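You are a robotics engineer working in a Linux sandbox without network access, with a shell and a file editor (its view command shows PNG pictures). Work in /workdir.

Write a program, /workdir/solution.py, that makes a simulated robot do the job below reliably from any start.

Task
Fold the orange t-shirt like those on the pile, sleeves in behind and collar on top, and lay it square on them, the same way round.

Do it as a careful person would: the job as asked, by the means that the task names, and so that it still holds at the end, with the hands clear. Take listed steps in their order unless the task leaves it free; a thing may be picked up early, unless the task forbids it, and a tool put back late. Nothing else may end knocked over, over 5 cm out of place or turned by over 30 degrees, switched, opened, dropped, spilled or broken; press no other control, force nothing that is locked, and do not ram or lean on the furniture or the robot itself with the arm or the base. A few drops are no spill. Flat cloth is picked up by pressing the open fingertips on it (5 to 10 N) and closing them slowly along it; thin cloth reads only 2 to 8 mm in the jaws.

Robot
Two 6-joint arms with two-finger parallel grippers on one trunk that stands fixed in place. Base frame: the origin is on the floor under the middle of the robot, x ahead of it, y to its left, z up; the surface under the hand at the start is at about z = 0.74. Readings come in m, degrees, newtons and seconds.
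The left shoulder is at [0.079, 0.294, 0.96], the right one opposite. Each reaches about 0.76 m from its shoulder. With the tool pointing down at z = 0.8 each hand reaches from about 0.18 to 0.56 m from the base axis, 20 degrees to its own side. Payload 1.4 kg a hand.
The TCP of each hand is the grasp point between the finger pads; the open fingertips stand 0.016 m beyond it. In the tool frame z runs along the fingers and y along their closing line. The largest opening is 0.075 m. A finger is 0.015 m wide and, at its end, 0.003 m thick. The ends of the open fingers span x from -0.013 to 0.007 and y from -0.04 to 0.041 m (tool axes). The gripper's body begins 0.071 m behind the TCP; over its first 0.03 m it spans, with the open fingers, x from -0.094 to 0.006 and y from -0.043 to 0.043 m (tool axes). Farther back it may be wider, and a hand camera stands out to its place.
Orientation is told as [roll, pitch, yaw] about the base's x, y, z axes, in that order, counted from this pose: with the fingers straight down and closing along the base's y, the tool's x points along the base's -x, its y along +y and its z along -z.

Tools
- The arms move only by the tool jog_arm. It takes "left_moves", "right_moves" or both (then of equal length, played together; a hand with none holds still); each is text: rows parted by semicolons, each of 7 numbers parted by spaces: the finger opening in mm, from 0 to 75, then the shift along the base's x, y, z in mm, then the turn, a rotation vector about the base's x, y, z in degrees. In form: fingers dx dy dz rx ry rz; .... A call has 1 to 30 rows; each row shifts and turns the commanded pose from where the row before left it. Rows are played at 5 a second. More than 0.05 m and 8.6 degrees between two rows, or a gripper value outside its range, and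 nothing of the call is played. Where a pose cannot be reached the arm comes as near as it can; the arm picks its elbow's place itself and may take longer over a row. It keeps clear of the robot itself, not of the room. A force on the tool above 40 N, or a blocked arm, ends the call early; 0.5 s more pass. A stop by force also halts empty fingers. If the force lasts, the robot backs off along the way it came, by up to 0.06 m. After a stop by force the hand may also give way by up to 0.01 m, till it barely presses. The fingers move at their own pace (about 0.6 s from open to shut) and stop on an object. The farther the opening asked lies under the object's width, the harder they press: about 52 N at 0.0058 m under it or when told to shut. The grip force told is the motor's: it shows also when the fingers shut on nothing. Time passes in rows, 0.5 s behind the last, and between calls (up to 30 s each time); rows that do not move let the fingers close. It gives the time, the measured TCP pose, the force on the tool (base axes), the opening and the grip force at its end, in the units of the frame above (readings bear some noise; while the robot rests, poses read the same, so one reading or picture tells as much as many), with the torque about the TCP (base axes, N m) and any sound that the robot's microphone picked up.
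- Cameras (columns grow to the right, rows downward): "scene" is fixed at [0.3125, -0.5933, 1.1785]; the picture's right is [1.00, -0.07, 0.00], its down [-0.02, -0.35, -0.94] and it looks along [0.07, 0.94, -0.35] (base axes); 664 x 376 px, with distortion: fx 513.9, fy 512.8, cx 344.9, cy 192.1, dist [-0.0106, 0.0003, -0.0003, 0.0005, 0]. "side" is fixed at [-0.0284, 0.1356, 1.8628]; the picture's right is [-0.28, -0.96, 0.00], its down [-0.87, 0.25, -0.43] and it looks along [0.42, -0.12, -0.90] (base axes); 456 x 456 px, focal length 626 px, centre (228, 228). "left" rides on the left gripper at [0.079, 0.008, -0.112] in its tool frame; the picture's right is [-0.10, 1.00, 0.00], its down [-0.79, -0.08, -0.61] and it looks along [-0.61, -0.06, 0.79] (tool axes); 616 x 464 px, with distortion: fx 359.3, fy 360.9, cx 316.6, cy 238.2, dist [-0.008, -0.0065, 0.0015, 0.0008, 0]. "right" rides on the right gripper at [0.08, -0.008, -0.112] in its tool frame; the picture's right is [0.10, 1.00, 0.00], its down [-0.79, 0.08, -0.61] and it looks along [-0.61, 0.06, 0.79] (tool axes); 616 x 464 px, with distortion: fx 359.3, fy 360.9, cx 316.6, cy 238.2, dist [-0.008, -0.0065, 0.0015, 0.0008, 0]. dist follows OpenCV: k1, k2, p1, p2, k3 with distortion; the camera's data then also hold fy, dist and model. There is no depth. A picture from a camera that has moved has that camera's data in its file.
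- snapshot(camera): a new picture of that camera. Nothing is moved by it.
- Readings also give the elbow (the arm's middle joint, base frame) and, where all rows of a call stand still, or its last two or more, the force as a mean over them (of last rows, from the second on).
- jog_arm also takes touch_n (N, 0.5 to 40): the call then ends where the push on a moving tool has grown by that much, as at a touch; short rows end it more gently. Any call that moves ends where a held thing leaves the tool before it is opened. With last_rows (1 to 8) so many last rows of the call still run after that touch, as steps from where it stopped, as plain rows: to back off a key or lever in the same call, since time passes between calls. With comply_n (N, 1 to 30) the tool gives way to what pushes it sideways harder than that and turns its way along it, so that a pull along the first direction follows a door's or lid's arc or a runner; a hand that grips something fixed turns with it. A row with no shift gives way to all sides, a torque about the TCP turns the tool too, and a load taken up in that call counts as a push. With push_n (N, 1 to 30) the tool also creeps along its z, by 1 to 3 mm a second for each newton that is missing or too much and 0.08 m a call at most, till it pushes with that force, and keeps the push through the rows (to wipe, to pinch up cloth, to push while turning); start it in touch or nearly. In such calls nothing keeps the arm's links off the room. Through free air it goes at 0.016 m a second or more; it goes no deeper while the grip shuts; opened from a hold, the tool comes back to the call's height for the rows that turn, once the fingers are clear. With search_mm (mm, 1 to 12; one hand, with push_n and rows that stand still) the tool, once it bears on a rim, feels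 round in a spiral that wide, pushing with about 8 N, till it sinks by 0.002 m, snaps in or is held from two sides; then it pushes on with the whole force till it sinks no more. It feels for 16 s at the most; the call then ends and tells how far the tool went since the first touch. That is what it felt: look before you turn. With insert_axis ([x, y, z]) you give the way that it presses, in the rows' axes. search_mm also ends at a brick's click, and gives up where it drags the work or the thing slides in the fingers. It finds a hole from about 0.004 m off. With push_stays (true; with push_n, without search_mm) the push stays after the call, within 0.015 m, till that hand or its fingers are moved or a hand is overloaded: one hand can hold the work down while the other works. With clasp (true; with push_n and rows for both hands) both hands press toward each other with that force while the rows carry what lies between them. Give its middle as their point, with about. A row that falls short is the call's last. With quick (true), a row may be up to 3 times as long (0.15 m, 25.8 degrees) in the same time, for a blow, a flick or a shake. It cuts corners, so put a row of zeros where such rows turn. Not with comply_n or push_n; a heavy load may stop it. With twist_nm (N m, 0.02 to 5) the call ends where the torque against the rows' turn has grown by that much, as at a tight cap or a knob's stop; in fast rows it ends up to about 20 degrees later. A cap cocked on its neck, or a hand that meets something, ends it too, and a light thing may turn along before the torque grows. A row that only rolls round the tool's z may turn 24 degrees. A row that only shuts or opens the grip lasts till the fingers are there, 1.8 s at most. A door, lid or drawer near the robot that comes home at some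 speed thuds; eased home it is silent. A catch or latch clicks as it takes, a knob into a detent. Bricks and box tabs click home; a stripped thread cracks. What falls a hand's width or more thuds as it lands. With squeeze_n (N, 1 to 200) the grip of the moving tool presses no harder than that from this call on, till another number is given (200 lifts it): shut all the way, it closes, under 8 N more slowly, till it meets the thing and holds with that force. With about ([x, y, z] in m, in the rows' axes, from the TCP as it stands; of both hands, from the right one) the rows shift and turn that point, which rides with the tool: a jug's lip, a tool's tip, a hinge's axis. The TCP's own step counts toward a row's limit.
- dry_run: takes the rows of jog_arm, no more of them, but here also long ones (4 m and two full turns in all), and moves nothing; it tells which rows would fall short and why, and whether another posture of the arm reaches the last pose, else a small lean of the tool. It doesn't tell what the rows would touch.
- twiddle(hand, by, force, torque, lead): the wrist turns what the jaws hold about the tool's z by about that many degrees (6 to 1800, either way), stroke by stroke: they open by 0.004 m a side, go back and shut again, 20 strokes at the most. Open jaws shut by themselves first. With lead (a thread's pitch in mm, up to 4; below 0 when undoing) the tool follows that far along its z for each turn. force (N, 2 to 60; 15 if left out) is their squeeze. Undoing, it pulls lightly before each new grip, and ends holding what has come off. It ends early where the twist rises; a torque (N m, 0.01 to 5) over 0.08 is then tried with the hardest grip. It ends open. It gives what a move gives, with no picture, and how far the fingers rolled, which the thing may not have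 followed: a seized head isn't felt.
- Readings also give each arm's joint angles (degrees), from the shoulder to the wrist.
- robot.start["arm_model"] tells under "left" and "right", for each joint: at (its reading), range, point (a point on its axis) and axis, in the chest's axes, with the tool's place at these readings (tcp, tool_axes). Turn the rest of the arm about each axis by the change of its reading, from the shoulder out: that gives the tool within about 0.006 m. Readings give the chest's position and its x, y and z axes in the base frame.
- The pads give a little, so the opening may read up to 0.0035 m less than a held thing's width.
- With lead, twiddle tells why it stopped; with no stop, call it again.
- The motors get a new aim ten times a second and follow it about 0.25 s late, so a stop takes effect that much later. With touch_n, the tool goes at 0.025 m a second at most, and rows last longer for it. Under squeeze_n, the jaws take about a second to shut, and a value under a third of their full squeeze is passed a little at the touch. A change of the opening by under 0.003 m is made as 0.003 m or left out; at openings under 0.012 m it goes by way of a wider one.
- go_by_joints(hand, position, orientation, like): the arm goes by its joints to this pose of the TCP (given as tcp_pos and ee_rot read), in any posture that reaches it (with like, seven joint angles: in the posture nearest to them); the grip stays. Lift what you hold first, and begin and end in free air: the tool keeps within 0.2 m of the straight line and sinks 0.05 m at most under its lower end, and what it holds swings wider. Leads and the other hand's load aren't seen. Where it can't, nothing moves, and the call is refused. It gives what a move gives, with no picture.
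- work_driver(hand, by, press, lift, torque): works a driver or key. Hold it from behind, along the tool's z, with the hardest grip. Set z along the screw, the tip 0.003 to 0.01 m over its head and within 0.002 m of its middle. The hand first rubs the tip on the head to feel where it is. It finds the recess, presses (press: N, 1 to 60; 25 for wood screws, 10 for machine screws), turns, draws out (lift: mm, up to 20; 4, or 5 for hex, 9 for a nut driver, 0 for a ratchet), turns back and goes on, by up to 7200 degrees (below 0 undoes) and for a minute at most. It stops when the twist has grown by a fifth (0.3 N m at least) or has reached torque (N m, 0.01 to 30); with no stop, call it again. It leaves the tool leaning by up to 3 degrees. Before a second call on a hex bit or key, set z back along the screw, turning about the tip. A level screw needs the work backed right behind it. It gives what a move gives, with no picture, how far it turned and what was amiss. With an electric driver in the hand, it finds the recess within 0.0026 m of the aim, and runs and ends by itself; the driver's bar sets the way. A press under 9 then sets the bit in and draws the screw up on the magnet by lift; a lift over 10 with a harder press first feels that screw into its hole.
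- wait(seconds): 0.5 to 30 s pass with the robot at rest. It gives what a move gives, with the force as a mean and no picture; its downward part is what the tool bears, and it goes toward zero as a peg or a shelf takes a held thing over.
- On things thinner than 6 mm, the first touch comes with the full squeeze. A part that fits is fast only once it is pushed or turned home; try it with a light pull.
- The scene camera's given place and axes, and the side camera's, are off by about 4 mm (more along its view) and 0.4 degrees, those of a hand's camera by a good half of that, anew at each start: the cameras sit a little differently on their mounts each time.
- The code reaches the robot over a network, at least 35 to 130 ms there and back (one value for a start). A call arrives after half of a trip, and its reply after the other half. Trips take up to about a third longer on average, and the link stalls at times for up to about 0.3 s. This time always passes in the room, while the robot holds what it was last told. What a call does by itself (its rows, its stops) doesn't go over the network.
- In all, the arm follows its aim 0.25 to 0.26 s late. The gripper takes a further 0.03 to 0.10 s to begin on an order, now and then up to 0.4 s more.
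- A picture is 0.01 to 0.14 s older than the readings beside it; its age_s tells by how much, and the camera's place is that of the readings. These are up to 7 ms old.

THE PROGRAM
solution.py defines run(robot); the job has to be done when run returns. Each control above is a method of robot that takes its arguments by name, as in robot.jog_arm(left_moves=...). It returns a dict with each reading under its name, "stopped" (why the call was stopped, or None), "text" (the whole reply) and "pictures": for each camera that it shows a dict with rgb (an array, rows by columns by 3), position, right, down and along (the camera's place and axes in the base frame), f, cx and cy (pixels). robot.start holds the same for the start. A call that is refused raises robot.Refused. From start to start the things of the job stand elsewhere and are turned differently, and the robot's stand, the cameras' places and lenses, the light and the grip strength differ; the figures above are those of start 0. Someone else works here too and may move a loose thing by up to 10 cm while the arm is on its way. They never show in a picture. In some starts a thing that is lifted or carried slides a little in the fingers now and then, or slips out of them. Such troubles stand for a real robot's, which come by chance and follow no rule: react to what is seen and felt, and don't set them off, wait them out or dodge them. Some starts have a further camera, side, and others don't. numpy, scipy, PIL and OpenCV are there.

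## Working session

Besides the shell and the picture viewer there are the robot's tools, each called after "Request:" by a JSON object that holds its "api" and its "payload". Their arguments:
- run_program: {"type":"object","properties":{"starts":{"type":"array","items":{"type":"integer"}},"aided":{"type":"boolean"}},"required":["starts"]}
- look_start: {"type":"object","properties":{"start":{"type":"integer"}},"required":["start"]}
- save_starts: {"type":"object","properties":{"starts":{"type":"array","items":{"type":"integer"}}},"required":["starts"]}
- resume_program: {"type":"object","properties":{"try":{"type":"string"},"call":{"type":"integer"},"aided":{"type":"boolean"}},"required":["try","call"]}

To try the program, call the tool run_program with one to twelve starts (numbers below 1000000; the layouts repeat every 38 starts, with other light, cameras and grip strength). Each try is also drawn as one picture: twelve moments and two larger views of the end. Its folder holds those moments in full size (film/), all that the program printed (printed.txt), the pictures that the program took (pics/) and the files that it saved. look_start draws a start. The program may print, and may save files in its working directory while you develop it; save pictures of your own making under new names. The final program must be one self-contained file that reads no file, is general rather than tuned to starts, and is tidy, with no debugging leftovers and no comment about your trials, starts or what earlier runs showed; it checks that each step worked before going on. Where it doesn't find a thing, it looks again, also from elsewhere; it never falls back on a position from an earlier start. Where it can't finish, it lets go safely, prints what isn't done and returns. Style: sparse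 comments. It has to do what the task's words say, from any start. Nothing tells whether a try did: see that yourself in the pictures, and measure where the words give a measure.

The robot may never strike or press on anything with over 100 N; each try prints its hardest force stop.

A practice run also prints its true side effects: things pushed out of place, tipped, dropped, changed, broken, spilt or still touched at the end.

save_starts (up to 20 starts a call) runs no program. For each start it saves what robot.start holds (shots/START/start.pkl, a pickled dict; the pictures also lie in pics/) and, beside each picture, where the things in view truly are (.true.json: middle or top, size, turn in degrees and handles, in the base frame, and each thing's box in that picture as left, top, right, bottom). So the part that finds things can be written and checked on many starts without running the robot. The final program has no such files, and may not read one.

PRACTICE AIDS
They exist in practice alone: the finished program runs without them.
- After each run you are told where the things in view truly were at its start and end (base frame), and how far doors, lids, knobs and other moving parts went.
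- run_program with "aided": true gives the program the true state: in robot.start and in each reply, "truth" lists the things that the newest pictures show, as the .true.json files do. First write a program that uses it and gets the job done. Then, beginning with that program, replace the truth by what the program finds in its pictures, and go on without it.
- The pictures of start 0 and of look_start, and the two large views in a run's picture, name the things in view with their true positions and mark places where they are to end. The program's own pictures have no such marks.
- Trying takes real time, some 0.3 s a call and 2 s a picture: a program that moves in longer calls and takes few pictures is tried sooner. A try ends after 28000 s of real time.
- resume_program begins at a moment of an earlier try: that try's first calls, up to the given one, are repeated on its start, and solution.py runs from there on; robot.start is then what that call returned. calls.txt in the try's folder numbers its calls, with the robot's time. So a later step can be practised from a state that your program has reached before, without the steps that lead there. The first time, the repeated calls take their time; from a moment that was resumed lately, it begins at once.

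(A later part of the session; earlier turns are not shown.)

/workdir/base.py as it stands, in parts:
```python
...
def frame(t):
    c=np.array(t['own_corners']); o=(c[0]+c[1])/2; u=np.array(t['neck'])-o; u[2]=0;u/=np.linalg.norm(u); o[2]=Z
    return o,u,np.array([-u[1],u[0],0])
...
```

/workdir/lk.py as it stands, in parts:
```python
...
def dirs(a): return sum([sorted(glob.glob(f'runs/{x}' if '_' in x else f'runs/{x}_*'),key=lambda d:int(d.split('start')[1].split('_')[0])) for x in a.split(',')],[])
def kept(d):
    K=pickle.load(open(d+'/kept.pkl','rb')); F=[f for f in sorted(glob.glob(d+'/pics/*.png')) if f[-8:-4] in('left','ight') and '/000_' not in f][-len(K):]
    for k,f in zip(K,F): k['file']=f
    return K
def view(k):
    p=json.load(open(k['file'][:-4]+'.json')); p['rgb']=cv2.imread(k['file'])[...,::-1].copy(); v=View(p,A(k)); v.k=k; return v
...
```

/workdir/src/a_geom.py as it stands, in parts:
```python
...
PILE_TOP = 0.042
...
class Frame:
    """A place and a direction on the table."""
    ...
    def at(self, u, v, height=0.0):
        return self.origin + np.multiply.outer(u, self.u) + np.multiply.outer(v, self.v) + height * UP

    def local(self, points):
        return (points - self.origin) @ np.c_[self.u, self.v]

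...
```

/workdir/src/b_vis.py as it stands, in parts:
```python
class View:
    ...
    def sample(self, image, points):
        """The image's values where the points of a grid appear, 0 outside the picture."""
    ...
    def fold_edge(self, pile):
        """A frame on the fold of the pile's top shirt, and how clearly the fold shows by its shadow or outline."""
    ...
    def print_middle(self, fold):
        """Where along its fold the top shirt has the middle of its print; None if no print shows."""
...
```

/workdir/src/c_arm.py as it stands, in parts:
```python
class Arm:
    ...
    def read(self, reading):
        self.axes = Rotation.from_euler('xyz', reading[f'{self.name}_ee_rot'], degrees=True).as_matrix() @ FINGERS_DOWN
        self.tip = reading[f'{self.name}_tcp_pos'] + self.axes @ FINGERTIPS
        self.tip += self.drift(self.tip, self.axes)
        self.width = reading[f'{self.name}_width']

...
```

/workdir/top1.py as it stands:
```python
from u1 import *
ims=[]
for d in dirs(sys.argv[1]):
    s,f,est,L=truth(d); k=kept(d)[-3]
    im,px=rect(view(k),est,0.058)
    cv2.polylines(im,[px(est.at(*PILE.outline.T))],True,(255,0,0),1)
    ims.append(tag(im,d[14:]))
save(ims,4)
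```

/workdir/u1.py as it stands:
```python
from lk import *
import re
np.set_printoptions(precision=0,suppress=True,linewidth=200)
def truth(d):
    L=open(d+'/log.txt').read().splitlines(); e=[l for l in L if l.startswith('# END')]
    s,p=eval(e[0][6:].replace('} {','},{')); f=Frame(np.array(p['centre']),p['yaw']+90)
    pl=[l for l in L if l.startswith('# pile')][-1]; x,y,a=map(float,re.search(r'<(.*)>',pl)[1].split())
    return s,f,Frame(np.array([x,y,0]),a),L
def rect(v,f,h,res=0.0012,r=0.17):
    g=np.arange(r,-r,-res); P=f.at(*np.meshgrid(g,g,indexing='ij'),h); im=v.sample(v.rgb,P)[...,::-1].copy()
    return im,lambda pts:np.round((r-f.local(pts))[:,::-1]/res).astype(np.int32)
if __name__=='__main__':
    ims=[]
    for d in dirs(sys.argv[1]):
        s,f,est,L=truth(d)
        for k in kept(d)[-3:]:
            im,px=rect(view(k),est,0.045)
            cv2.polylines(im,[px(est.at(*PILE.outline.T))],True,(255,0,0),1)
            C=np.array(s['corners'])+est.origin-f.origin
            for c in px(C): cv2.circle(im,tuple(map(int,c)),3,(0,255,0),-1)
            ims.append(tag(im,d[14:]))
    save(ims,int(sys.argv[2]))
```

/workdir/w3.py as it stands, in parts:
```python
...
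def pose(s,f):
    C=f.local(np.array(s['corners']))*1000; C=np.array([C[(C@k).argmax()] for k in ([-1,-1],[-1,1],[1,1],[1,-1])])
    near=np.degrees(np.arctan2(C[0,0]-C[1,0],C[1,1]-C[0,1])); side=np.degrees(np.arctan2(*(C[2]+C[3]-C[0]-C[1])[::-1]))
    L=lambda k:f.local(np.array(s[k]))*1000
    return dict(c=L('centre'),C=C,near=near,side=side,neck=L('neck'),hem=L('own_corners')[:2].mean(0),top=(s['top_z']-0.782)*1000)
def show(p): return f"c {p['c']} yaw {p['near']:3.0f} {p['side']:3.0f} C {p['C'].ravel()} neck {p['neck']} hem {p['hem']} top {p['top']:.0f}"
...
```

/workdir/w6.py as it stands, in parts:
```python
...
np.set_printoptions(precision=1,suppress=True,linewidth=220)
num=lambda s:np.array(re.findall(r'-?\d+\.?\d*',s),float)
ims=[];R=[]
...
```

Request:
{"api": "run_program", "payload": {"starts": [4207,4215,4201,4205,4195,4181,4182,4183,4184,4185,4196,4197], "aided": true}}

```text
start 4207: the program ran to its end; ended at 302 s after 208 calls; force stops 0; side effects: none; picture: runs/052_start4207/film.png
truly, at the start (base frame, m): orange t-shirt middle [0.435, -0.018, 0.742], its own corners (two of the hem, then the upper outer ends) [[0.243, -0.228, 0.742], [0.174, 0.097, 0.742], [0.495, 0.253, 0.743], [0.599, -0.241, 0.743]], the middle of its top edge [0.633, 0.024, 0.742], 100% lying open; folded orange t-shirt middle [0.297, -0.485, 0.771], turned -86.0 degrees; folded orange t-shirt middle [0.309, -0.479, 0.75], turned -89.0 degrees
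truly, at the end (base frame, m): orange t-shirt middle [0.305, -0.494, 0.795], its own corners (two of the hem, then the upper outer ends) [[0.412, -0.484, 0.795], [0.403, -0.474, 0.803], [0.305, -0.432, 0.793], [0.335, -0.528, 0.795]], the middle of its top edge [0.409, -0.487, 0.807], 23% lying open; folded orange t-shirt middle [0.297, -0.485, 0.771], turned -86.0 degrees; folded orange t-shirt middle [0.309, -0.479, 0.75], turned -89.0 degrees

start 4215: the program ran to its end; ended at 250 s after 163 calls; force stops 0; side effects: none; picture: runs/052_start4215/film.png
truly, at the start (base frame, m): orange t-shirt middle [0.441, 0.022, 0.742], its own corners (two of the hem, then the upper outer ends) [[0.221, -0.16, 0.742], [0.199, 0.173, 0.742], [0.539, 0.281, 0.743], [0.572, -0.223, 0.743]], the middle of its top edge [0.643, 0.035, 0.742], 100% lying open; folded orange t-shirt middle [0.351, -0.38, 0.771], turned -62.0 degrees; folded orange t-shirt middle [0.357, -0.375, 0.75], turned -64.0 degrees
truly, at the end (base frame, m): orange t-shirt middle [0.355, -0.391, 0.794], its own corners (two of the hem, then the upper outer ends) [[0.44, -0.33, 0.791], [0.443, -0.37, 0.79], [0.361, -0.365, 0.789], [0.407, -0.418, 0.797]], the middle of its top edge [0.449, -0.346, 0.789], 27% lying open; folded orange t-shirt middle [0.351, -0.38, 0.771], turned -61.0 degrees; folded orange t-shirt middle [0.357, -0.375, 0.75], turned -64.0 degrees

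start 4201: the program ran to its end; ended at 247 s after 159 calls; force stops 0; side effects: none; picture: runs/052_start4201/film.png
truly, at the start (base frame, m): orange t-shirt middle [0.475, -0.065, 0.742], its own corners (two of the hem, then the upper outer ends) [[0.252, -0.242, 0.742], [0.236, 0.091, 0.742], [0.578, 0.193, 0.743], [0.602, -0.311, 0.743]], the middle of its top edge [0.678, -0.055, 0.742], 100% lying open; folded orange t-shirt middle [0.333, -0.47, 0.771], turned -98.0 degrees; folded orange t-shirt middle [0.343, -0.474, 0.75], turned -100.0 degrees
truly, at the end (base frame, m): orange t-shirt middle [0.325, -0.466, 0.794], its own corners (two of the hem, then the upper outer ends) [[0.415, -0.472, 0.799], [0.412, -0.478, 0.803], [0.372, -0.408, 0.794], [0.338, -0.523, 0.795]], the middle of its top edge [0.43, -0.492, 0.787], 25% lying open; folded orange t-shirt middle [0.334, -0.47, 0.771], turned -98.0 degrees; folded orange t-shirt middle [0.343, -0.474, 0.75], turned -100.0 degrees

start 4205: the program ran to its end; ended at 259 s after 175 calls; force stops 0; side effects: none; picture: runs/052_start4205/film.png
truly, at the start (base frame, m): orange t-shirt middle [0.478, -0.026, 0.742], its own corners (two of the hem, then the upper outer ends) [[0.264, -0.214, 0.742], [0.232, 0.117, 0.742], [0.568, 0.236, 0.743], [0.616, -0.267, 0.743]], the middle of its top edge [0.68, -0.007, 0.742], 100% lying open; folded orange t-shirt middle [0.356, -0.413, 0.771], turned -91.0 degrees; folded orange t-shirt middle [0.366, -0.411, 0.75], turned -94.0 degrees
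truly, at the end (base frame, m): orange t-shirt middle [0.35, -0.413, 0.793], its own corners (two of the hem, then the upper outer ends) [[0.437, -0.409, 0.792], [0.439, -0.445, 0.791], [0.341, -0.466, 0.791], [0.365, -0.443, 0.801]], the middle of its top edge [0.459, -0.426, 0.783], 28% lying open; folded orange t-shirt middle [0.358, -0.413, 0.771], turned -91.0 degrees; folded orange t-shirt middle [0.367, -0.411, 0.75], turned -94.0 degrees

start 4195: the program ran to its end; ended at 249 s after 164 calls; force stops 0; side effects: none; picture: runs/052_start4195/film.png
truly, at the start (base frame, m): orange t-shirt middle [0.436, 0.065, 0.742], its own corners (two of the hem, then the upper outer ends) [[0.224, -0.126, 0.742], [0.188, 0.206, 0.742], [0.523, 0.328, 0.743], [0.577, -0.174, 0.743]], the middle of its top edge [0.638, 0.086, 0.742], 100% lying open; folded orange t-shirt middle [0.377, -0.415, 0.771], turned -111.0 degrees; folded orange t-shirt middle [0.387, -0.412, 0.75], turned -114.0 degrees
truly, at the end (base frame, m): orange t-shirt middle [0.38, -0.41, 0.793], its own corners (two of the hem, then the upper outer ends) [[0.492, -0.433, 0.79], [0.485, -0.464, 0.793], [0.403, -0.404, 0.786], [0.374, -0.431, 0.796]], the middle of its top edge [0.464, -0.456, 0.797], 29% lying open; folded orange t-shirt middle [0.379, -0.416, 0.771], turned -111.0 degrees; folded orange t-shirt middle [0.387, -0.412, 0.75], turned -114.0 degrees

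start 4181: the program ran to its end; ended at 298 s after 198 calls; force stops 0; side effects: none; picture: runs/052_start4181/film.png
truly, at the start (base frame, m): orange t-shirt middle [0.514, 0.113, 0.742], its own corners (two of the hem, then the upper outer ends) [[0.315, -0.091, 0.742], [0.257, 0.237, 0.742], [0.584, 0.381, 0.743], [0.671, -0.116, 0.743]], the middle of its top edge [0.714, 0.148, 0.742], 100% lying open; folded orange t-shirt middle [0.421, -0.3, 0.771], turned -105.0 degrees; folded orange t-shirt middle [0.431, -0.3, 0.75], turned -108.0 degrees
truly, at the end (base frame, m): orange t-shirt middle [0.415, -0.316, 0.793], its own corners (two of the hem, then the upper outer ends) [[0.509, -0.338, 0.791], [0.492, -0.356, 0.791], [0.43, -0.277, 0.79], [0.436, -0.358, 0.795]], the middle of its top edge [0.526, -0.331, 0.79], 28% lying open; folded orange t-shirt middle [0.423, -0.301, 0.771], turned -104.0 degrees; folded orange t-shirt middle [0.432, -0.3, 0.75], turned -107.0 degrees

start 4182: the program ran to its end; ended at 258 s after 167 calls; force stops 0; side effects: none; picture: runs/052_start4182/film.png
truly, at the start (base frame, m): orange t-shirt middle [0.523, -0.023, 0.742], its own corners (two of the hem, then the upper outer ends) [[0.297, -0.196, 0.742], [0.287, 0.137, 0.742], [0.63, 0.233, 0.743], [0.645, -0.272, 0.743]], the middle of its top edge [0.726, -0.017, 0.742], 100% lying open; folded orange t-shirt middle [0.468, -0.493, 0.771], turned -95.0 degrees; folded orange t-shirt middle [0.478, -0.494, 0.75], turned -98.0 degrees
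truly, at the end (base frame, m): orange t-shirt middle [0.467, -0.484, 0.795], its own corners (two of the hem, then the upper outer ends) [[0.565, -0.483, 0.79], [0.566, -0.515, 0.79], [0.491, -0.462, 0.789], [0.453, -0.467, 0.792]], the middle of its top edge [0.569, -0.511, 0.792], 28% lying open; folded orange t-shirt middle [0.469, -0.493, 0.771], turned -95.0 degrees; folded orange t-shirt middle [0.479, -0.495, 0.75], turned -98.0 degrees

start 4183: the program ran to its end; ended at 269 s after 180 calls; force stops 0; side effects: none; picture: runs/052_start4183/film.png
truly, at the start (base frame, m): orange t-shirt middle [0.431, -0.034, 0.742], its own corners (two of the hem, then the upper outer ends) [[0.189, -0.185, 0.742], [0.211, 0.147, 0.742], [0.563, 0.21, 0.743], [0.528, -0.294, 0.743]], the middle of its top edge [0.633, -0.048, 0.742], 100% lying open; folded orange t-shirt middle [0.403, -0.506, 0.771], turned -88.0 degrees; folded orange t-shirt middle [0.413, -0.502, 0.75], turned -91.0 degrees
truly, at the end (base frame, m): orange t-shirt middle [0.405, -0.505, 0.793], its own corners (two of the hem, then the upper outer ends) [[0.496, -0.482, 0.79], [0.499, -0.525, 0.79], [0.424, -0.478, 0.789], [0.442, -0.533, 0.796]], the middle of its top edge [0.515, -0.501, 0.787], 28% lying open; folded orange t-shirt middle [0.404, -0.506, 0.771], turned -88.0 degrees; folded orange t-shirt middle [0.414, -0.502, 0.75], turned -91.0 degrees

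start 4184: the program ran to its end; ended at 262 s after 171 calls; force stops 0; side effects: none; picture: runs/052_start4184/film.png
truly, at the start (base frame, m): orange t-shirt middle [0.538, -0.002, 0.742], its own corners (two of the hem, then the upper outer ends) [[0.315, -0.179, 0.742], [0.299, 0.154, 0.742], [0.641, 0.256, 0.743], [0.665, -0.248, 0.743]], the middle of its top edge [0.741, 0.008, 0.742], 100% lying open; folded orange t-shirt middle [0.452, -0.438, 0.771], turned -91.0 degrees; folded orange t-shirt middle [0.462, -0.436, 0.75], turned -93.0 degrees
truly, at the end (base frame, m): orange t-shirt middle [0.454, -0.453, 0.793], its own corners (two of the hem, then the upper outer ends) [[0.541, -0.423, 0.79], [0.537, -0.483, 0.791], [0.49, -0.479, 0.788], [0.474, -0.468, 0.798]], the middle of its top edge [0.565, -0.439, 0.785], 29% lying open; folded orange t-shirt middle [0.456, -0.438, 0.771], turned -90.0 degrees; folded orange t-shirt middle [0.465, -0.435, 0.75], turned -93.0 degrees

start 4185: the program ran to its end; ended at 255 s after 154 calls; force stops 0; side effects: none; picture: runs/052_start4185/film.png
truly, at the start (base frame, m): orange t-shirt middle [0.481, -0.034, 0.742], its own corners (two of the hem, then the upper outer ends) [[0.234, -0.175, 0.742], [0.268, 0.156, 0.742], [0.621, 0.206, 0.743], [0.569, -0.296, 0.743]], the middle of its top edge [0.683, -0.054, 0.742], 100% lying open; folded orange t-shirt middle [0.47, -0.453, 0.771], turned -89.0 degrees; folded orange t-shirt middle [0.48, -0.449, 0.75], turned -92.0 degrees
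truly, at the end (base frame, m): orange t-shirt middle [0.47, -0.461, 0.794], its own corners (two of the hem, then the upper outer ends) [[0.575, -0.458, 0.798], [0.564, -0.469, 0.791], [0.47, -0.447, 0.794], [0.489, -0.508, 0.796]], the middle of its top edge [0.574, -0.449, 0.801], 26% lying open; folded orange t-shirt middle [0.471, -0.453, 0.771], turned -89.0 degrees; folded orange t-shirt middle [0.481, -0.449, 0.75], turned -92.0 degrees

start 4196: the program ran to its end; ended at 240 s after 153 calls; force stops 0; side effects: none; picture: runs/052_start4196/film.png
truly, at the start (base frame, m): orange t-shirt middle [0.466, 0.088, 0.742], its own corners (two of the hem, then the upper outer ends) [[0.206, -0.03, 0.742], [0.272, 0.296, 0.742], [0.628, 0.313, 0.743], [0.529, -0.182, 0.743]], the middle of its top edge [0.665, 0.048, 0.742], 100% lying open; folded orange t-shirt middle [0.415, -0.418, 0.771], turned -88.0 degrees; folded orange t-shirt middle [0.425, -0.413, 0.75], turned -90.0 degrees
truly, at the end (base frame, m): orange t-shirt middle [0.414, -0.419, 0.794], its own corners (two of the hem, then the upper outer ends) [[0.522, -0.415, 0.791], [0.516, -0.439, 0.791], [0.4, -0.398, 0.79], [0.448, -0.465, 0.795]], the middle of its top edge [0.518, -0.398, 0.794], 26% lying open; folded orange t-shirt middle [0.415, -0.418, 0.771], turned -88.0 degrees; folded orange t-shirt middle [0.425, -0.413, 0.75], turned -90.0 degrees

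start 4197: the program ran to its end; ended at 282 s after 184 calls; force stops 0; side effects: none; picture: runs/052_start4197/film.png
truly, at the start (base frame, m): orange t-shirt middle [0.425, 0.001, 0.742], its own corners (two of the hem, then the upper outer ends) [[0.191, -0.162, 0.742], [0.197, 0.171, 0.742], [0.544, 0.251, 0.743], [0.536, -0.253, 0.743]], the middle of its top edge [0.628, -0.003, 0.742], 100% lying open; folded orange t-shirt middle [0.493, -0.475, 0.771], turned -63.0 degrees; folded orange t-shirt middle [0.499, -0.47, 0.75], turned -66.0 degrees
truly, at the end (base frame, m): orange t-shirt middle [0.486, -0.478, 0.792], its own corners (two of the hem, then the upper outer ends) [[0.566, -0.397, 0.791], [0.576, -0.457, 0.79], [0.487, -0.461, 0.788], [0.522, -0.487, 0.792]], the middle of its top edge [0.572, -0.42, 0.787], 30% lying open; folded orange t-shirt middle [0.494, -0.476, 0.771], turned -63.0 degrees; folded orange t-shirt middle [0.5, -0.47, 0.75], turned -66.0 degrees
```

```bash
cd /workdir; python3 w3.py 052 1; python3 top1.py 052; cat runs/052_*/printed.txt; grep -c "MISS\|SLIP" runs/052_*/log.txt | grep -v ":0"
```

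```text
052:4181  c [18.  5.] yaw   1   5 C [-77. -87. -80.  86. 114. 107. 124. -73.] neck [129.  19.] hem [108.  -5.] top 34
             print 0.338 [0.017 0.011] 0.000
             pull [-0.021 -0.013] 0.000 -0.046 [-0.087 -0.035]
          c [ -4. -16.] yaw  -0   5 C [-104. -108. -103.   63.   89.   85.  100.  -97.] neck [107.  -4.] hem [ 86. -26.] top 34
             print 0.279 [-0.004 -0.011] 1.500
052:4182  c [21.  5.] yaw  -3  -5 C [-78. -82. -70.  97. 138.  73. 119. -96.] neck [128. -14.] hem [118.  -1.] top 40
             print 0.326 [0.024 -0.010] -3.000
             pull [-0.028 0.007] 2.400 0.029 [-0.079 0.024]
          c [-3.  9.] yaw  -4  -5 C [-103.  -76.  -91.  101.  118.   80.   99.  -92.] neck [101.  -9.] hem [97.  2.] top 41
             print 0.185 [-0.003 -0.003] -2.500
052:4183  c [14.  1.] yaw   3   3 C [-77. -88. -86.  84. 103. 100. 122. -86.] neck [124.   7.] hem [104.   1.] top 34
             print 0.334 [0.015 -0.003] 0.000
             pull [-0.019 0.001] 0.000 0.004 [-0.089 0.001]
          c [1. 1.] yaw   1   2 C [-97. -86. -99.  83.  91.  99. 105. -91.] neck [111.   1.] hem [94. -1.] top 33
             print 0.314 [0.003 -0.003] -2.500
052:4184  c [21.  3.] yaw  -4   1 C [-83. -87. -72.  92. 124. 103. 122. -93.] neck [128.  10.] hem [101.  -5.] top 37
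             print 0.363 [0.024 0.010] -3.500
             pull [-0.027 -0.013] 2.800 -0.024 [-0.082 -0.008]
          c [ -2. -15.] yaw   3   5 C [ -94. -114. -103.   59.   95.   84.  100. -107.] neck [109.  -1.] hem [ 83. -15.] top 39
             print 0.177 [0.001 -0.013] -1.000
052:4185  c [ 27. -10.] yaw  -0  -2 C [-69. -92. -68.  77. 140.  61. 126. -92.] neck [134. -10.] hem [125. -21.] top 35
             print 0.347 [0.022 -0.004] -2.000
             pull [-0.026 0.001] 1.600 0.010 [-0.082 0.010]
          c [-1. -8.] yaw   2   2 C [ -93.  -96. -100.   71.  110.   71.  109.  -83.] neck [103.   2.] hem [ 98. -12.] top 34
             print 0.262 [-0.004 -0.001] 1.000
052:4195  c [27. -4.] yaw  -3  -5 C [ -71.  -84.  -63.   85.  143.   72.  116. -105.] neck [125. -21.] hem [135.  -2.] top 36
             print 0.321 [0.029 -0.015] -3.000
             pull [-0.034 0.011] 2.400 0.034 [-0.073 0.024]
          c [-1.  6.] yaw  -0  -0 C [-97. -74. -96.  93. 121.  90. 121. -72.] neck [94. -7.] hem [114.   9.] top 36
             print 0.248 [-0.002 -0.004] -2.000
052:4196  c [-1. -1.] yaw  -2  -5 C [ -96.  -80.  -89.   79.  111.   67.  102. -100.] neck [104.  16.] hem [104. -13.] top 33
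             print 0.288 [0.001 -0.001] -3.000
052:4197  c [ 22. -12.] yaw  -5  -6 C [ -83.  -96.  -65.   88.  146.   58.  111. -107.] neck [124. -14.] hem [118. -18.] top 33
             print 0.364 [0.025 -0.013] -5.500
             pull [-0.030 0.008] 4.400 0.039 [-0.075 0.036]
          c [-8.  2.] yaw   3   3 C [-100.  -95. -108.   89.  107.   95.  108.  -82.] neck [95. 14.] hem [91.  9.] top 33
             print 0.220 [-0.007 0.005] 4.500
052:4201  c [16.  8.] yaw   4   4 C [-79. -71. -88.  73. 109.  99. 131. -67.] neck [122.   8.] hem [103.  21.] top 38
             print 0.307 [0.017 -0.002] 2.000
             pull [-0.021 0.000] -1.600 -0.008 [-0.087 -0.014]
          c [-9.  3.] yaw  -1  -1 C [-108.  -71. -105.   75.   93.   82.   97.  -87.] neck [98. -8.] hem [79.  6.] top 38
             print 0.195 [-0.007 -0.007] -2.000
052:4205  c [23. 10.] yaw   1   1 C [-71. -75. -75.  91. 124.  92. 130. -71.] neck [127.   8.] hem [110.   4.] top 34
             print 0.346 [0.027 0.005] 1.500
             pull [-0.031 -0.006] -1.200 -0.019 [-0.077 -0.017]
          c [-8. -0.] yaw  -3  -3 C [-108.  -80. -100.   85.  100.   74.   92.  -87.] neck [101. -11.] hem [ 80. -13.] top 34
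             print 0.273 [-0.003 -0.006] -3.000
052:4207  c [  7. -10.] yaw   2   3 C [-83. -86. -87.  59. 113.  73. 111. -80.] neck [112. -10.] hem [111.  -2.] top 36
             print 0.316 [0.008 -0.015] 0.000
             pull [-0.012 0.013] 0.000 0.081 [-0.096 0.050]
             STOP ["right hand out of reach, approached as far as the arm canrow 1 (row 1: the arm would meet the robot's body; short by 0.006 m and 0.0 degrees)
             STOP ["right hand out of reach, approached as far as the arm canrow 2 (row 2: the arm would meet the robot's body; short by 0.005 m and 0.0 degrees)
             STOP ["right hand out of reach, approached as far as the arm canrow 1 (row 1: the arm would meet the robot's body; short by 0.037 m and 0.0 degrees)
             MISS
             STOP ["right hand out of reach, approached as far as the arm canrow 2 (row 2: the arm would meet the robot's body; short by 0.013 m and 0.0 degrees)
             STOP ["right hand out of reach, approached as far as the arm canrow 1 (row 1: the arm would meet the robot's body; short by 0.004 m and 0.0 degrees)
             STOP ["right hand out of reach, approached as far as the arm canrow 1 (row 1: the arm would meet the robot's body; short by 0.036 m and 0.0 degrees)
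             MISS
             STOP ["right hand out of reach, approached as far as the arm canrow 2 (row 2: the arm would meet the robot's body; short by 0.008 m and 0.0 degrees)
             STOP ["right hand out of reach, approached as far as the arm canrow 1 (row 1: the arm would meet the robot's body; short by 0.007 m and 0.0 degrees)
             STOP ["right hand out of reach, approached as far as the arm canrow 1 (row 1: the arm would meet the robot's body; short by 0.005 m and 0.0 degrees)
             STOP ["right hand out of reach, approached as far as the arm canrow 1 (row 1: the arm would meet the robot's body; short by 0.036 m and 0.0 degrees)
             MISS
             STOP ["right hand out of reach, approached as far as the arm canrow 2 (row 2: the arm would meet the robot's body; short by 0.015 m and 0.0 degrees)
             print 0.318 [0.008 -0.015] 0.000
             pull [-0.012 0.013] 0.000 0.085 [-0.096 0.050]
             STOP ["right hand out of reach, approached as far as the arm canrow 2 (row 2: the arm would meet the robot's body; short by 0.004 m and 0.0 degrees)
             STOP ["right hand out of reach, approached as far as the arm canrow 1 (row 1: the arm would meet the robot's body; short by 0.034 m and 0.0 degrees)
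             MISS
             STOP ["right hand out of reach, approached as far as the arm canrow 2 (row 2: the arm would meet the robot's body; short by 0.006 m and 0.0 degrees)
             STOP ["right hand out of reach, approached as far as the arm canrow 3 (row 3: the arm would meet the robot's body; short by 0.003 m and 0.0 degrees)
             STOP ["right hand out of reach, approached as far as the arm canrow 1 (row 1: the arm would meet the robot's body; short by 0.027 m and 0.0 degrees)
             MISS
             STOP ["right hand out of reach, approached as far as the arm canrow 2 (row 2: the arm would meet the robot's body; short by 0.004 m and 0.0 degrees)
             STOP ["right hand out of reach, approached as far as the arm canrow 1 (row 1: the arm would meet the robot's body; short by 0.032 m and 0.0 degrees)
             MISS
             STOP ["right hand out of reach, approached as far as the arm canrow 2 (row 2: the arm would meet the robot's body; short by 0.009 m and 0.0 degrees)
             print 0.319 [0.008 -0.015] 0.000
052:4215  c [20. -1.] yaw   4   1 C [-72. -86. -83.  80. 128.  83. 123. -83.] neck [124.   2.] hem [114.  -1.] top 35
             print 0.375 [0.018 0.005] 2.000
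             pull [-0.022 -0.006] -1.600 -0.029 [-0.085 -0.028]
          c [ -2. -12.] yaw  -1  -3 C [-101.  -91.  -97.   76.  114.   67.   98. -101.] neck [102. -18.] hem [ 94. -18.] top 35
             print 0.355 [-0.004 -0.006] -2.000
mean [ -3.  -3.  -0.   0. -99. -88. -98.  78. 105.  81. 103. -90. 103.  -3.  94.  -6.  35.]
sd   [ 4.  8.  2.  3.  7. 13.  6. 13. 11. 10.  7. 10.  6. 10. 11. 11.  3.]
runs/052_start4181/log.txt:1
runs/052_start4205/log.txt:1
runs/052_start4207/log.txt:6
```

View /workdir/tmp/s.png

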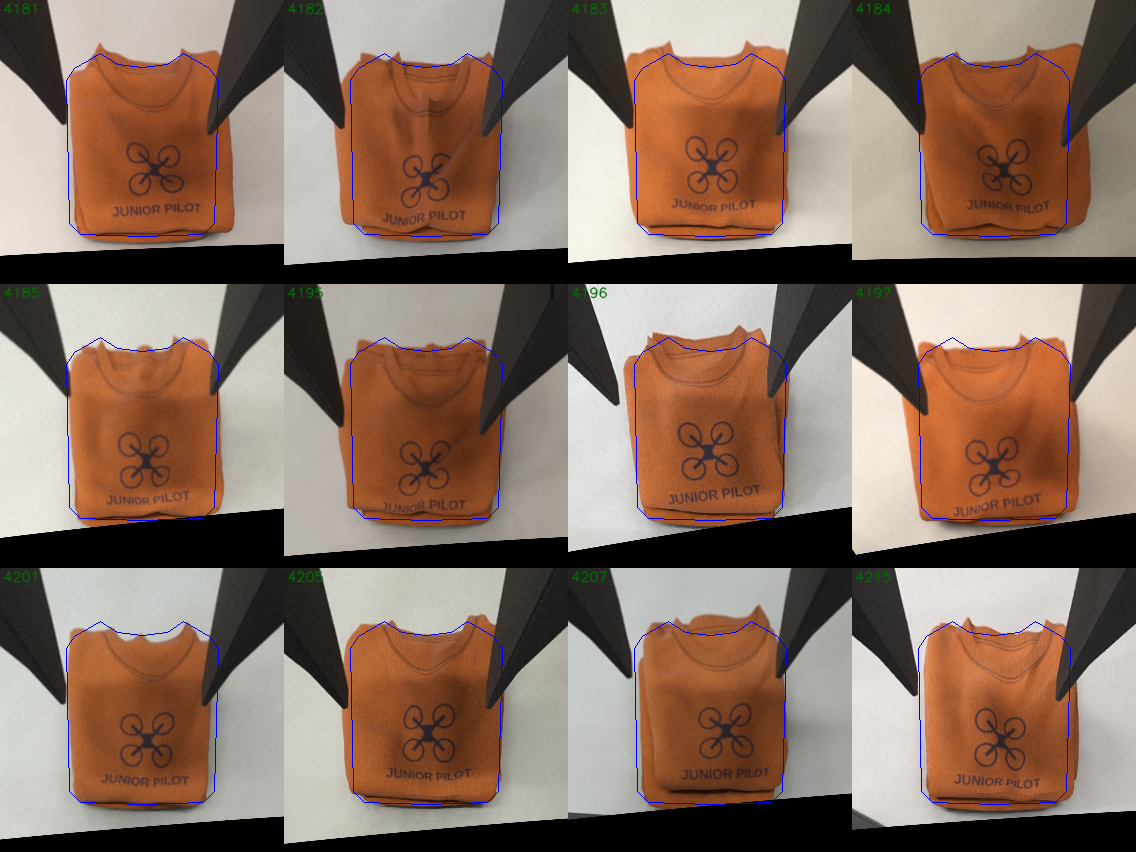

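```bash
cd /workdir && cat > w7.py <<'E'
from lk import *
from w3 import pose
import re
np.set_printoptions(precision=1,suppress=True,linewidth=220)
num=lambda s:np.array(re.findall(r'-?\d+\.?\d*',s),float)
def side(view,frame,us,s,h):
    U,V=np.meshgrid(us,np.arange(0,0.2,0.001)); return np.median(((view.sample(view.label,frame.at(U,s*V,h))>0.5)*V).max(0))
R=[]
for d in dirs(sys.argv[1]):
    A_=open(d+'/log.txt').read().splitlines(); K=kept(d); L=[l[2:] for l in A_ if l.startswith('#')]
    pl=num([l for l in L if l.startswith('pile')][-1]); P=Frame(np.r_[pl[:2],0],pl[2]); W=num([l for l in L if l.startswith('packet')][-1])[4]
    e=[l for l in A_ if l.startswith('# END')]; s,p=eval(e[0][6:].replace('} {','},{')); f=Frame(np.array(p['centre']),p['yaw']+90)
    n4=int([l for l in L if l.startswith('STAGE 4')][0].split()[3])
    k=[k for k in K if k['n']>n4][0]; v=view(k); G,q=v.fold_edge(P); t=pose([t for t in k['truth'] if 'own_corners' in t][0],f); vv=v.print_middle(G)
    pr=P.local(G.at(0.104,vv))[1]*1000; us=np.arange(0.03,0.1,0.004)
    l,r=(side(v,G,us,s,PILE_TOP+0.008) for s in (1,-1)); mid=P.local(G.at(0.065,0))[1]
    lj,rj=l+mid-0.093,r-mid-0.093; un=P.local(G.at(0.104,(l-r)/2))[1]*1000
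    tv=(t['c'][1]+t['C'][:,1].mean())/2; tw=(t['C'][1,1]+t['C'][2,1]-t['C'][0,1]-t['C'][3,1])/2
    cl=P.local(G.at(0.104,(l-W/2) if lj>rj else W/2-r))[1]*1000
    R.append([tv,pr,un,cl,lj*1000,rj*1000,G.yaw-P.yaw,W*1000,tw]); print(d[5:],np.array(R[-1]))
R=np.array(R); y=R[:,0]
for name,cols in dict(pr=[1],un=[2],cl=[3],pu=[1,2],pc=[1,3],uy=[2,6],puy=[1,2,6]).items():
    M=np.c_[np.ones(len(y)),R[:,cols]]; co=np.linalg.lstsq(M,y,rcond=None)[0]; print(name,co.round(2).tolist(),(y-M@co).std().round(1),'raw',(R[:,cols[0]]-y).mean().round(1),(R[:,cols[0]]-y).std().round(1))
print(y.std())
E
python3 w7.py 051,052
```

```text
051_start3800 [ -9.2  -6.8  -8.4  -9.4  -1.    7.   -6.5 190.  170.1]
051_start3806 [  4.3   2.3   7.6   7.8  12.2  -1.7   1.  196.  172.8]
051_start3807 [-12.3 -15.3 -12.7 -20.1  -8.7   8.7  -6.  171.  167.4]
051_start3808 [-25.4 -24.3 -21.6 -25.8  -4.4  26.9  -9.  200.  178. ]
051_start3809 [  3.    1.    1.3   7.8   5.7  -1.7  -3.5 177.  177.4]
051_start3813 [ -4.2  -8.7  -4.   -0.3   3.5  -5.  -12.  177.  158.5]
051_start3815 [-15.9 -25.  -18.1 -21.3  -9.7  13.2 -10.  183.  169. ]
051_start3821 [ -1.3  -7.8   1.5  -3.5  -7.1  -3.9   4.5 165.  160.4]
051_start3827 [-17.7 -20.7 -15.6 -19.9  -7.4  13.9  -7.5 184.  167. ]
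051_start3834 [-10.7  -9.1 -14.  -18.2  -8.2  13.7  -4.5 183.  167.3]
051_start3835 [-15.1 -15.8 -16.4 -20.4  -6.4  22.4  -3.  194.  175. ]
051_start3837 [-16.7 -19.3 -14.5 -19.1   5.6  19.9 -11.  202.  188.8]
052_start4181 [  6.4  10.7   8.   11.5  11.5  -4.5   0.  186.  176.6]
052_start4182 [  1.5 -10.2   0.5   1.7   7.3   2.2  -3.  193.  174.4]
052_start4183 [  1.5  -3.1   1.5   5.5   8.    5.    0.  191.  179.6]
052_start4184 [  3.4   9.5  -0.7   1.1  12.    8.5  -3.5 203.  187.5]
052_start4185 [-11.   -3.4  -7.8  -6.3  -8.4   4.4  -2.  185.  160.9]
052_start4195 [ -6.2 -14.6  -8.3 -11.1  -3.    9.5  -3.  187.  173.1]
052_start4196 [ -4.6  -1.7  -0.1   0.9   1.8  -2.8  -3.5 183.  162.8]
052_start4197 [-13.3 -12.7 -14.9 -15.6  -4.3  18.8  -5.  199.  174.7]
052_start4201 [  8.5  -1.2   5.1   4.1  -4.8 -12.2   2.  171.  155.4]
052_start4205 [  9.8   4.8  13.7  13.7  14.2 -11.2   1.5 189.  164.4]
052_start4207 [ -9.  -15.3  -3.6  -8.1  -7.7  -1.3  -0.5 168.  149.4]
052_start4215 [ -1.2   4.3  -1.   -1.5  -1.5   2.5   1.5 186.  166.2]
pr [0.38, 0.79] 4.7 raw -2.0 5.2
un [-0.79, 0.95] 2.6 raw 0.5 2.7
cl [-1.06, 0.75] 2.9 raw -0.5 4.1
pu [-0.29, 0.17, 0.8] 2.5 raw -2.0 5.2
pc [-0.68, 0.12, 0.66] 2.8 raw -2.0 5.2
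uy [-0.8, 0.95, -0.0] 2.6 raw 0.5 2.7
puy [-0.32, 0.17, 0.81, -0.02] 2.5 raw -2.0 5.2
9.163408780531446
```

```bash
cd /workdir && sed -n '/STAGE 4/,/STAGE 5/p' runs/052_start4207/log.txt | grep -v "^# STAGE\|AIM" | cut -c1-120 | head -22; grep "^# \(strip\|held\|packet\|profile\|left half\|shirt\|MISS\)" runs/052_start4207/log.txt | head -14 | cut -c1-170; grep -B1 MISS runs/052_start4181/log.txt runs/052_start4205/log.txt | cut -c1-170
```

```text
150 237.1 travel overlook r [0.208 -0.482 0.950] err [ 5 -5 -1] [ 0 -1  3] F [ 2 -3  2] w 0.0749
# print 0.316 [0.008 -0.015] 0.000
# pull [-0.012 0.013] 0.000 0.081 [-0.096 0.050]
152 240.7 travel pinch r [0.212 -0.432 0.832] err [-3 -1 -1] [ 14   0 -84] F [ 2 -3  1] w 0.0369
153 241.5 go pinch r [0.212 -0.432 0.816] err [-2 -3 10] [ 14  -1 -84] F [1 0 2] w 0.0369
# STOP ["right hand out of reach, approached as far as the arm canrow 1 (row 1: the arm would meet the robot's body; sho
154 242.4 settle pinch r [0.214 -0.430 0.822] err [-2 -6  3] [ 14  -1 -85] F [ 0 -2  2] w 0.0369
155 243.3 settle pinch r [0.214 -0.427 0.822] err [-3 -5  0] [ 14   0 -85] F [ 1 -2  1] w 0.0369
156 244.3 go pinch r [0.213 -0.427 0.781] err [-1 -6 40] [ 14  -1 -85] F [ 0 -1  1] w 0.0369
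# STOP ["right hand out of reach, approached as far as the arm canrow 2 (row 2: the arm would meet the robot's body; sho
158 245.7 pinch draw_back r [0.231 -0.426 0.776] err [-20  -7  44] [ 14  -1 -85] F [0 0 2] w 0.0329
# STOP ["right hand out of reach, approached as far as the arm canrow 1 (row 1: the arm would meet the robot's body; sho
# MISS
159 246.9 pinch draw_back r [0.213 -0.427 0.802] err [-1 -6 17] [ 15  -1 -85] F [-1 -1  3] w 0.0369
# STOP ["right hand out of reach, approached as far as the arm canrow 2 (row 2: the arm would meet the robot's body; sho
# CRAMPED right [0.214 -0.427 0.832]
160 248.4 travel pinch r [0.214 -0.432 0.832] err [-1  3 -2] [ 12   1 -85] F [-2  1 -1] w 0.0399
161 249.4 go pinch r [0.214 -0.432 0.815] err [ 2 -2  6] [ 13   0 -85] F [0 0 2] w 0.0399
162 250.2 settle pinch r [0.211 -0.430 0.815] err [ 5 -4  4] [ 13   0 -85] F [ 0 -2  4] w 0.0399
163 251.0 settle pinch r [0.209 -0.429 0.815] err [ 7 -6  4] [ 13   0 -85] F [ 1 -1  1] w 0.0399
164 251.8 settle pinch r [0.208 -0.427 0.815] err [ 7 -5  3] [ 13   0 -85] F [-1 -2  1] w 0.0399
165 252.7 go pinch r [0.207 -0.427 0.780] err [ 8 -5 38] [ 13   0 -85] F [-1 -2  2] w 0.0399
# shirt <0.207 -0.067 12.4> 0.993 [[-3.789 -3.209 0.778] [-2.942 -0.050 -2.217]] err [-1.4 -1.5  0.5]
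# shirt <0.229 -0.001 1.0> 0.773 [[-3.789 -3.209 0.778] [-2.942 -0.050 -2.217]] err [-16.5  -2.8   0.1]
# profile right [0.079 0.108 0.178 0.240 0.145] 0.244 0.286
# profile right [0.079 0.080 0.076 0.080 0.093] 0.094 0.404
# left half <0.229 -0.007 0.5> 0.697 [0.007 0.520]
# profile left [0.064 0.075 0.162 0.229 0.155] 0.237 0.270
# profile left [0.066 0.067 0.076 0.077 0.091] 0.092 0.399
# strip <0.438 -0.002 2.5> [0.428 0.153]
# held <0.225 -0.014 2.8> [[0.408 -0.057] [0.423 0.057]]
# strip <0.304 -0.015 2.5> [0.207 0.164]
# packet <0.350 -0.057 96.5> 0.218 0.168 err [3.3 1.  4.3]
# MISS
# MISS
# MISS
runs/052_start4181/log.txt-120 166.0 pinch bring_over l [0.652 0.063 0.718] err [27 -2 36] [ -2 -53 -39] F [5 0 4] w 0.0
runs/052_start4181/log.txt:# MISS
--
runs/052_start4205/log.txt-79 108.3 pinch fold_in l [0.516 0.208 0.718] err [ 2  6 23] [-6 -1  1] F [-7  2  7] w 0.0017
runs/052_start4205/log.txt:# MISS
```

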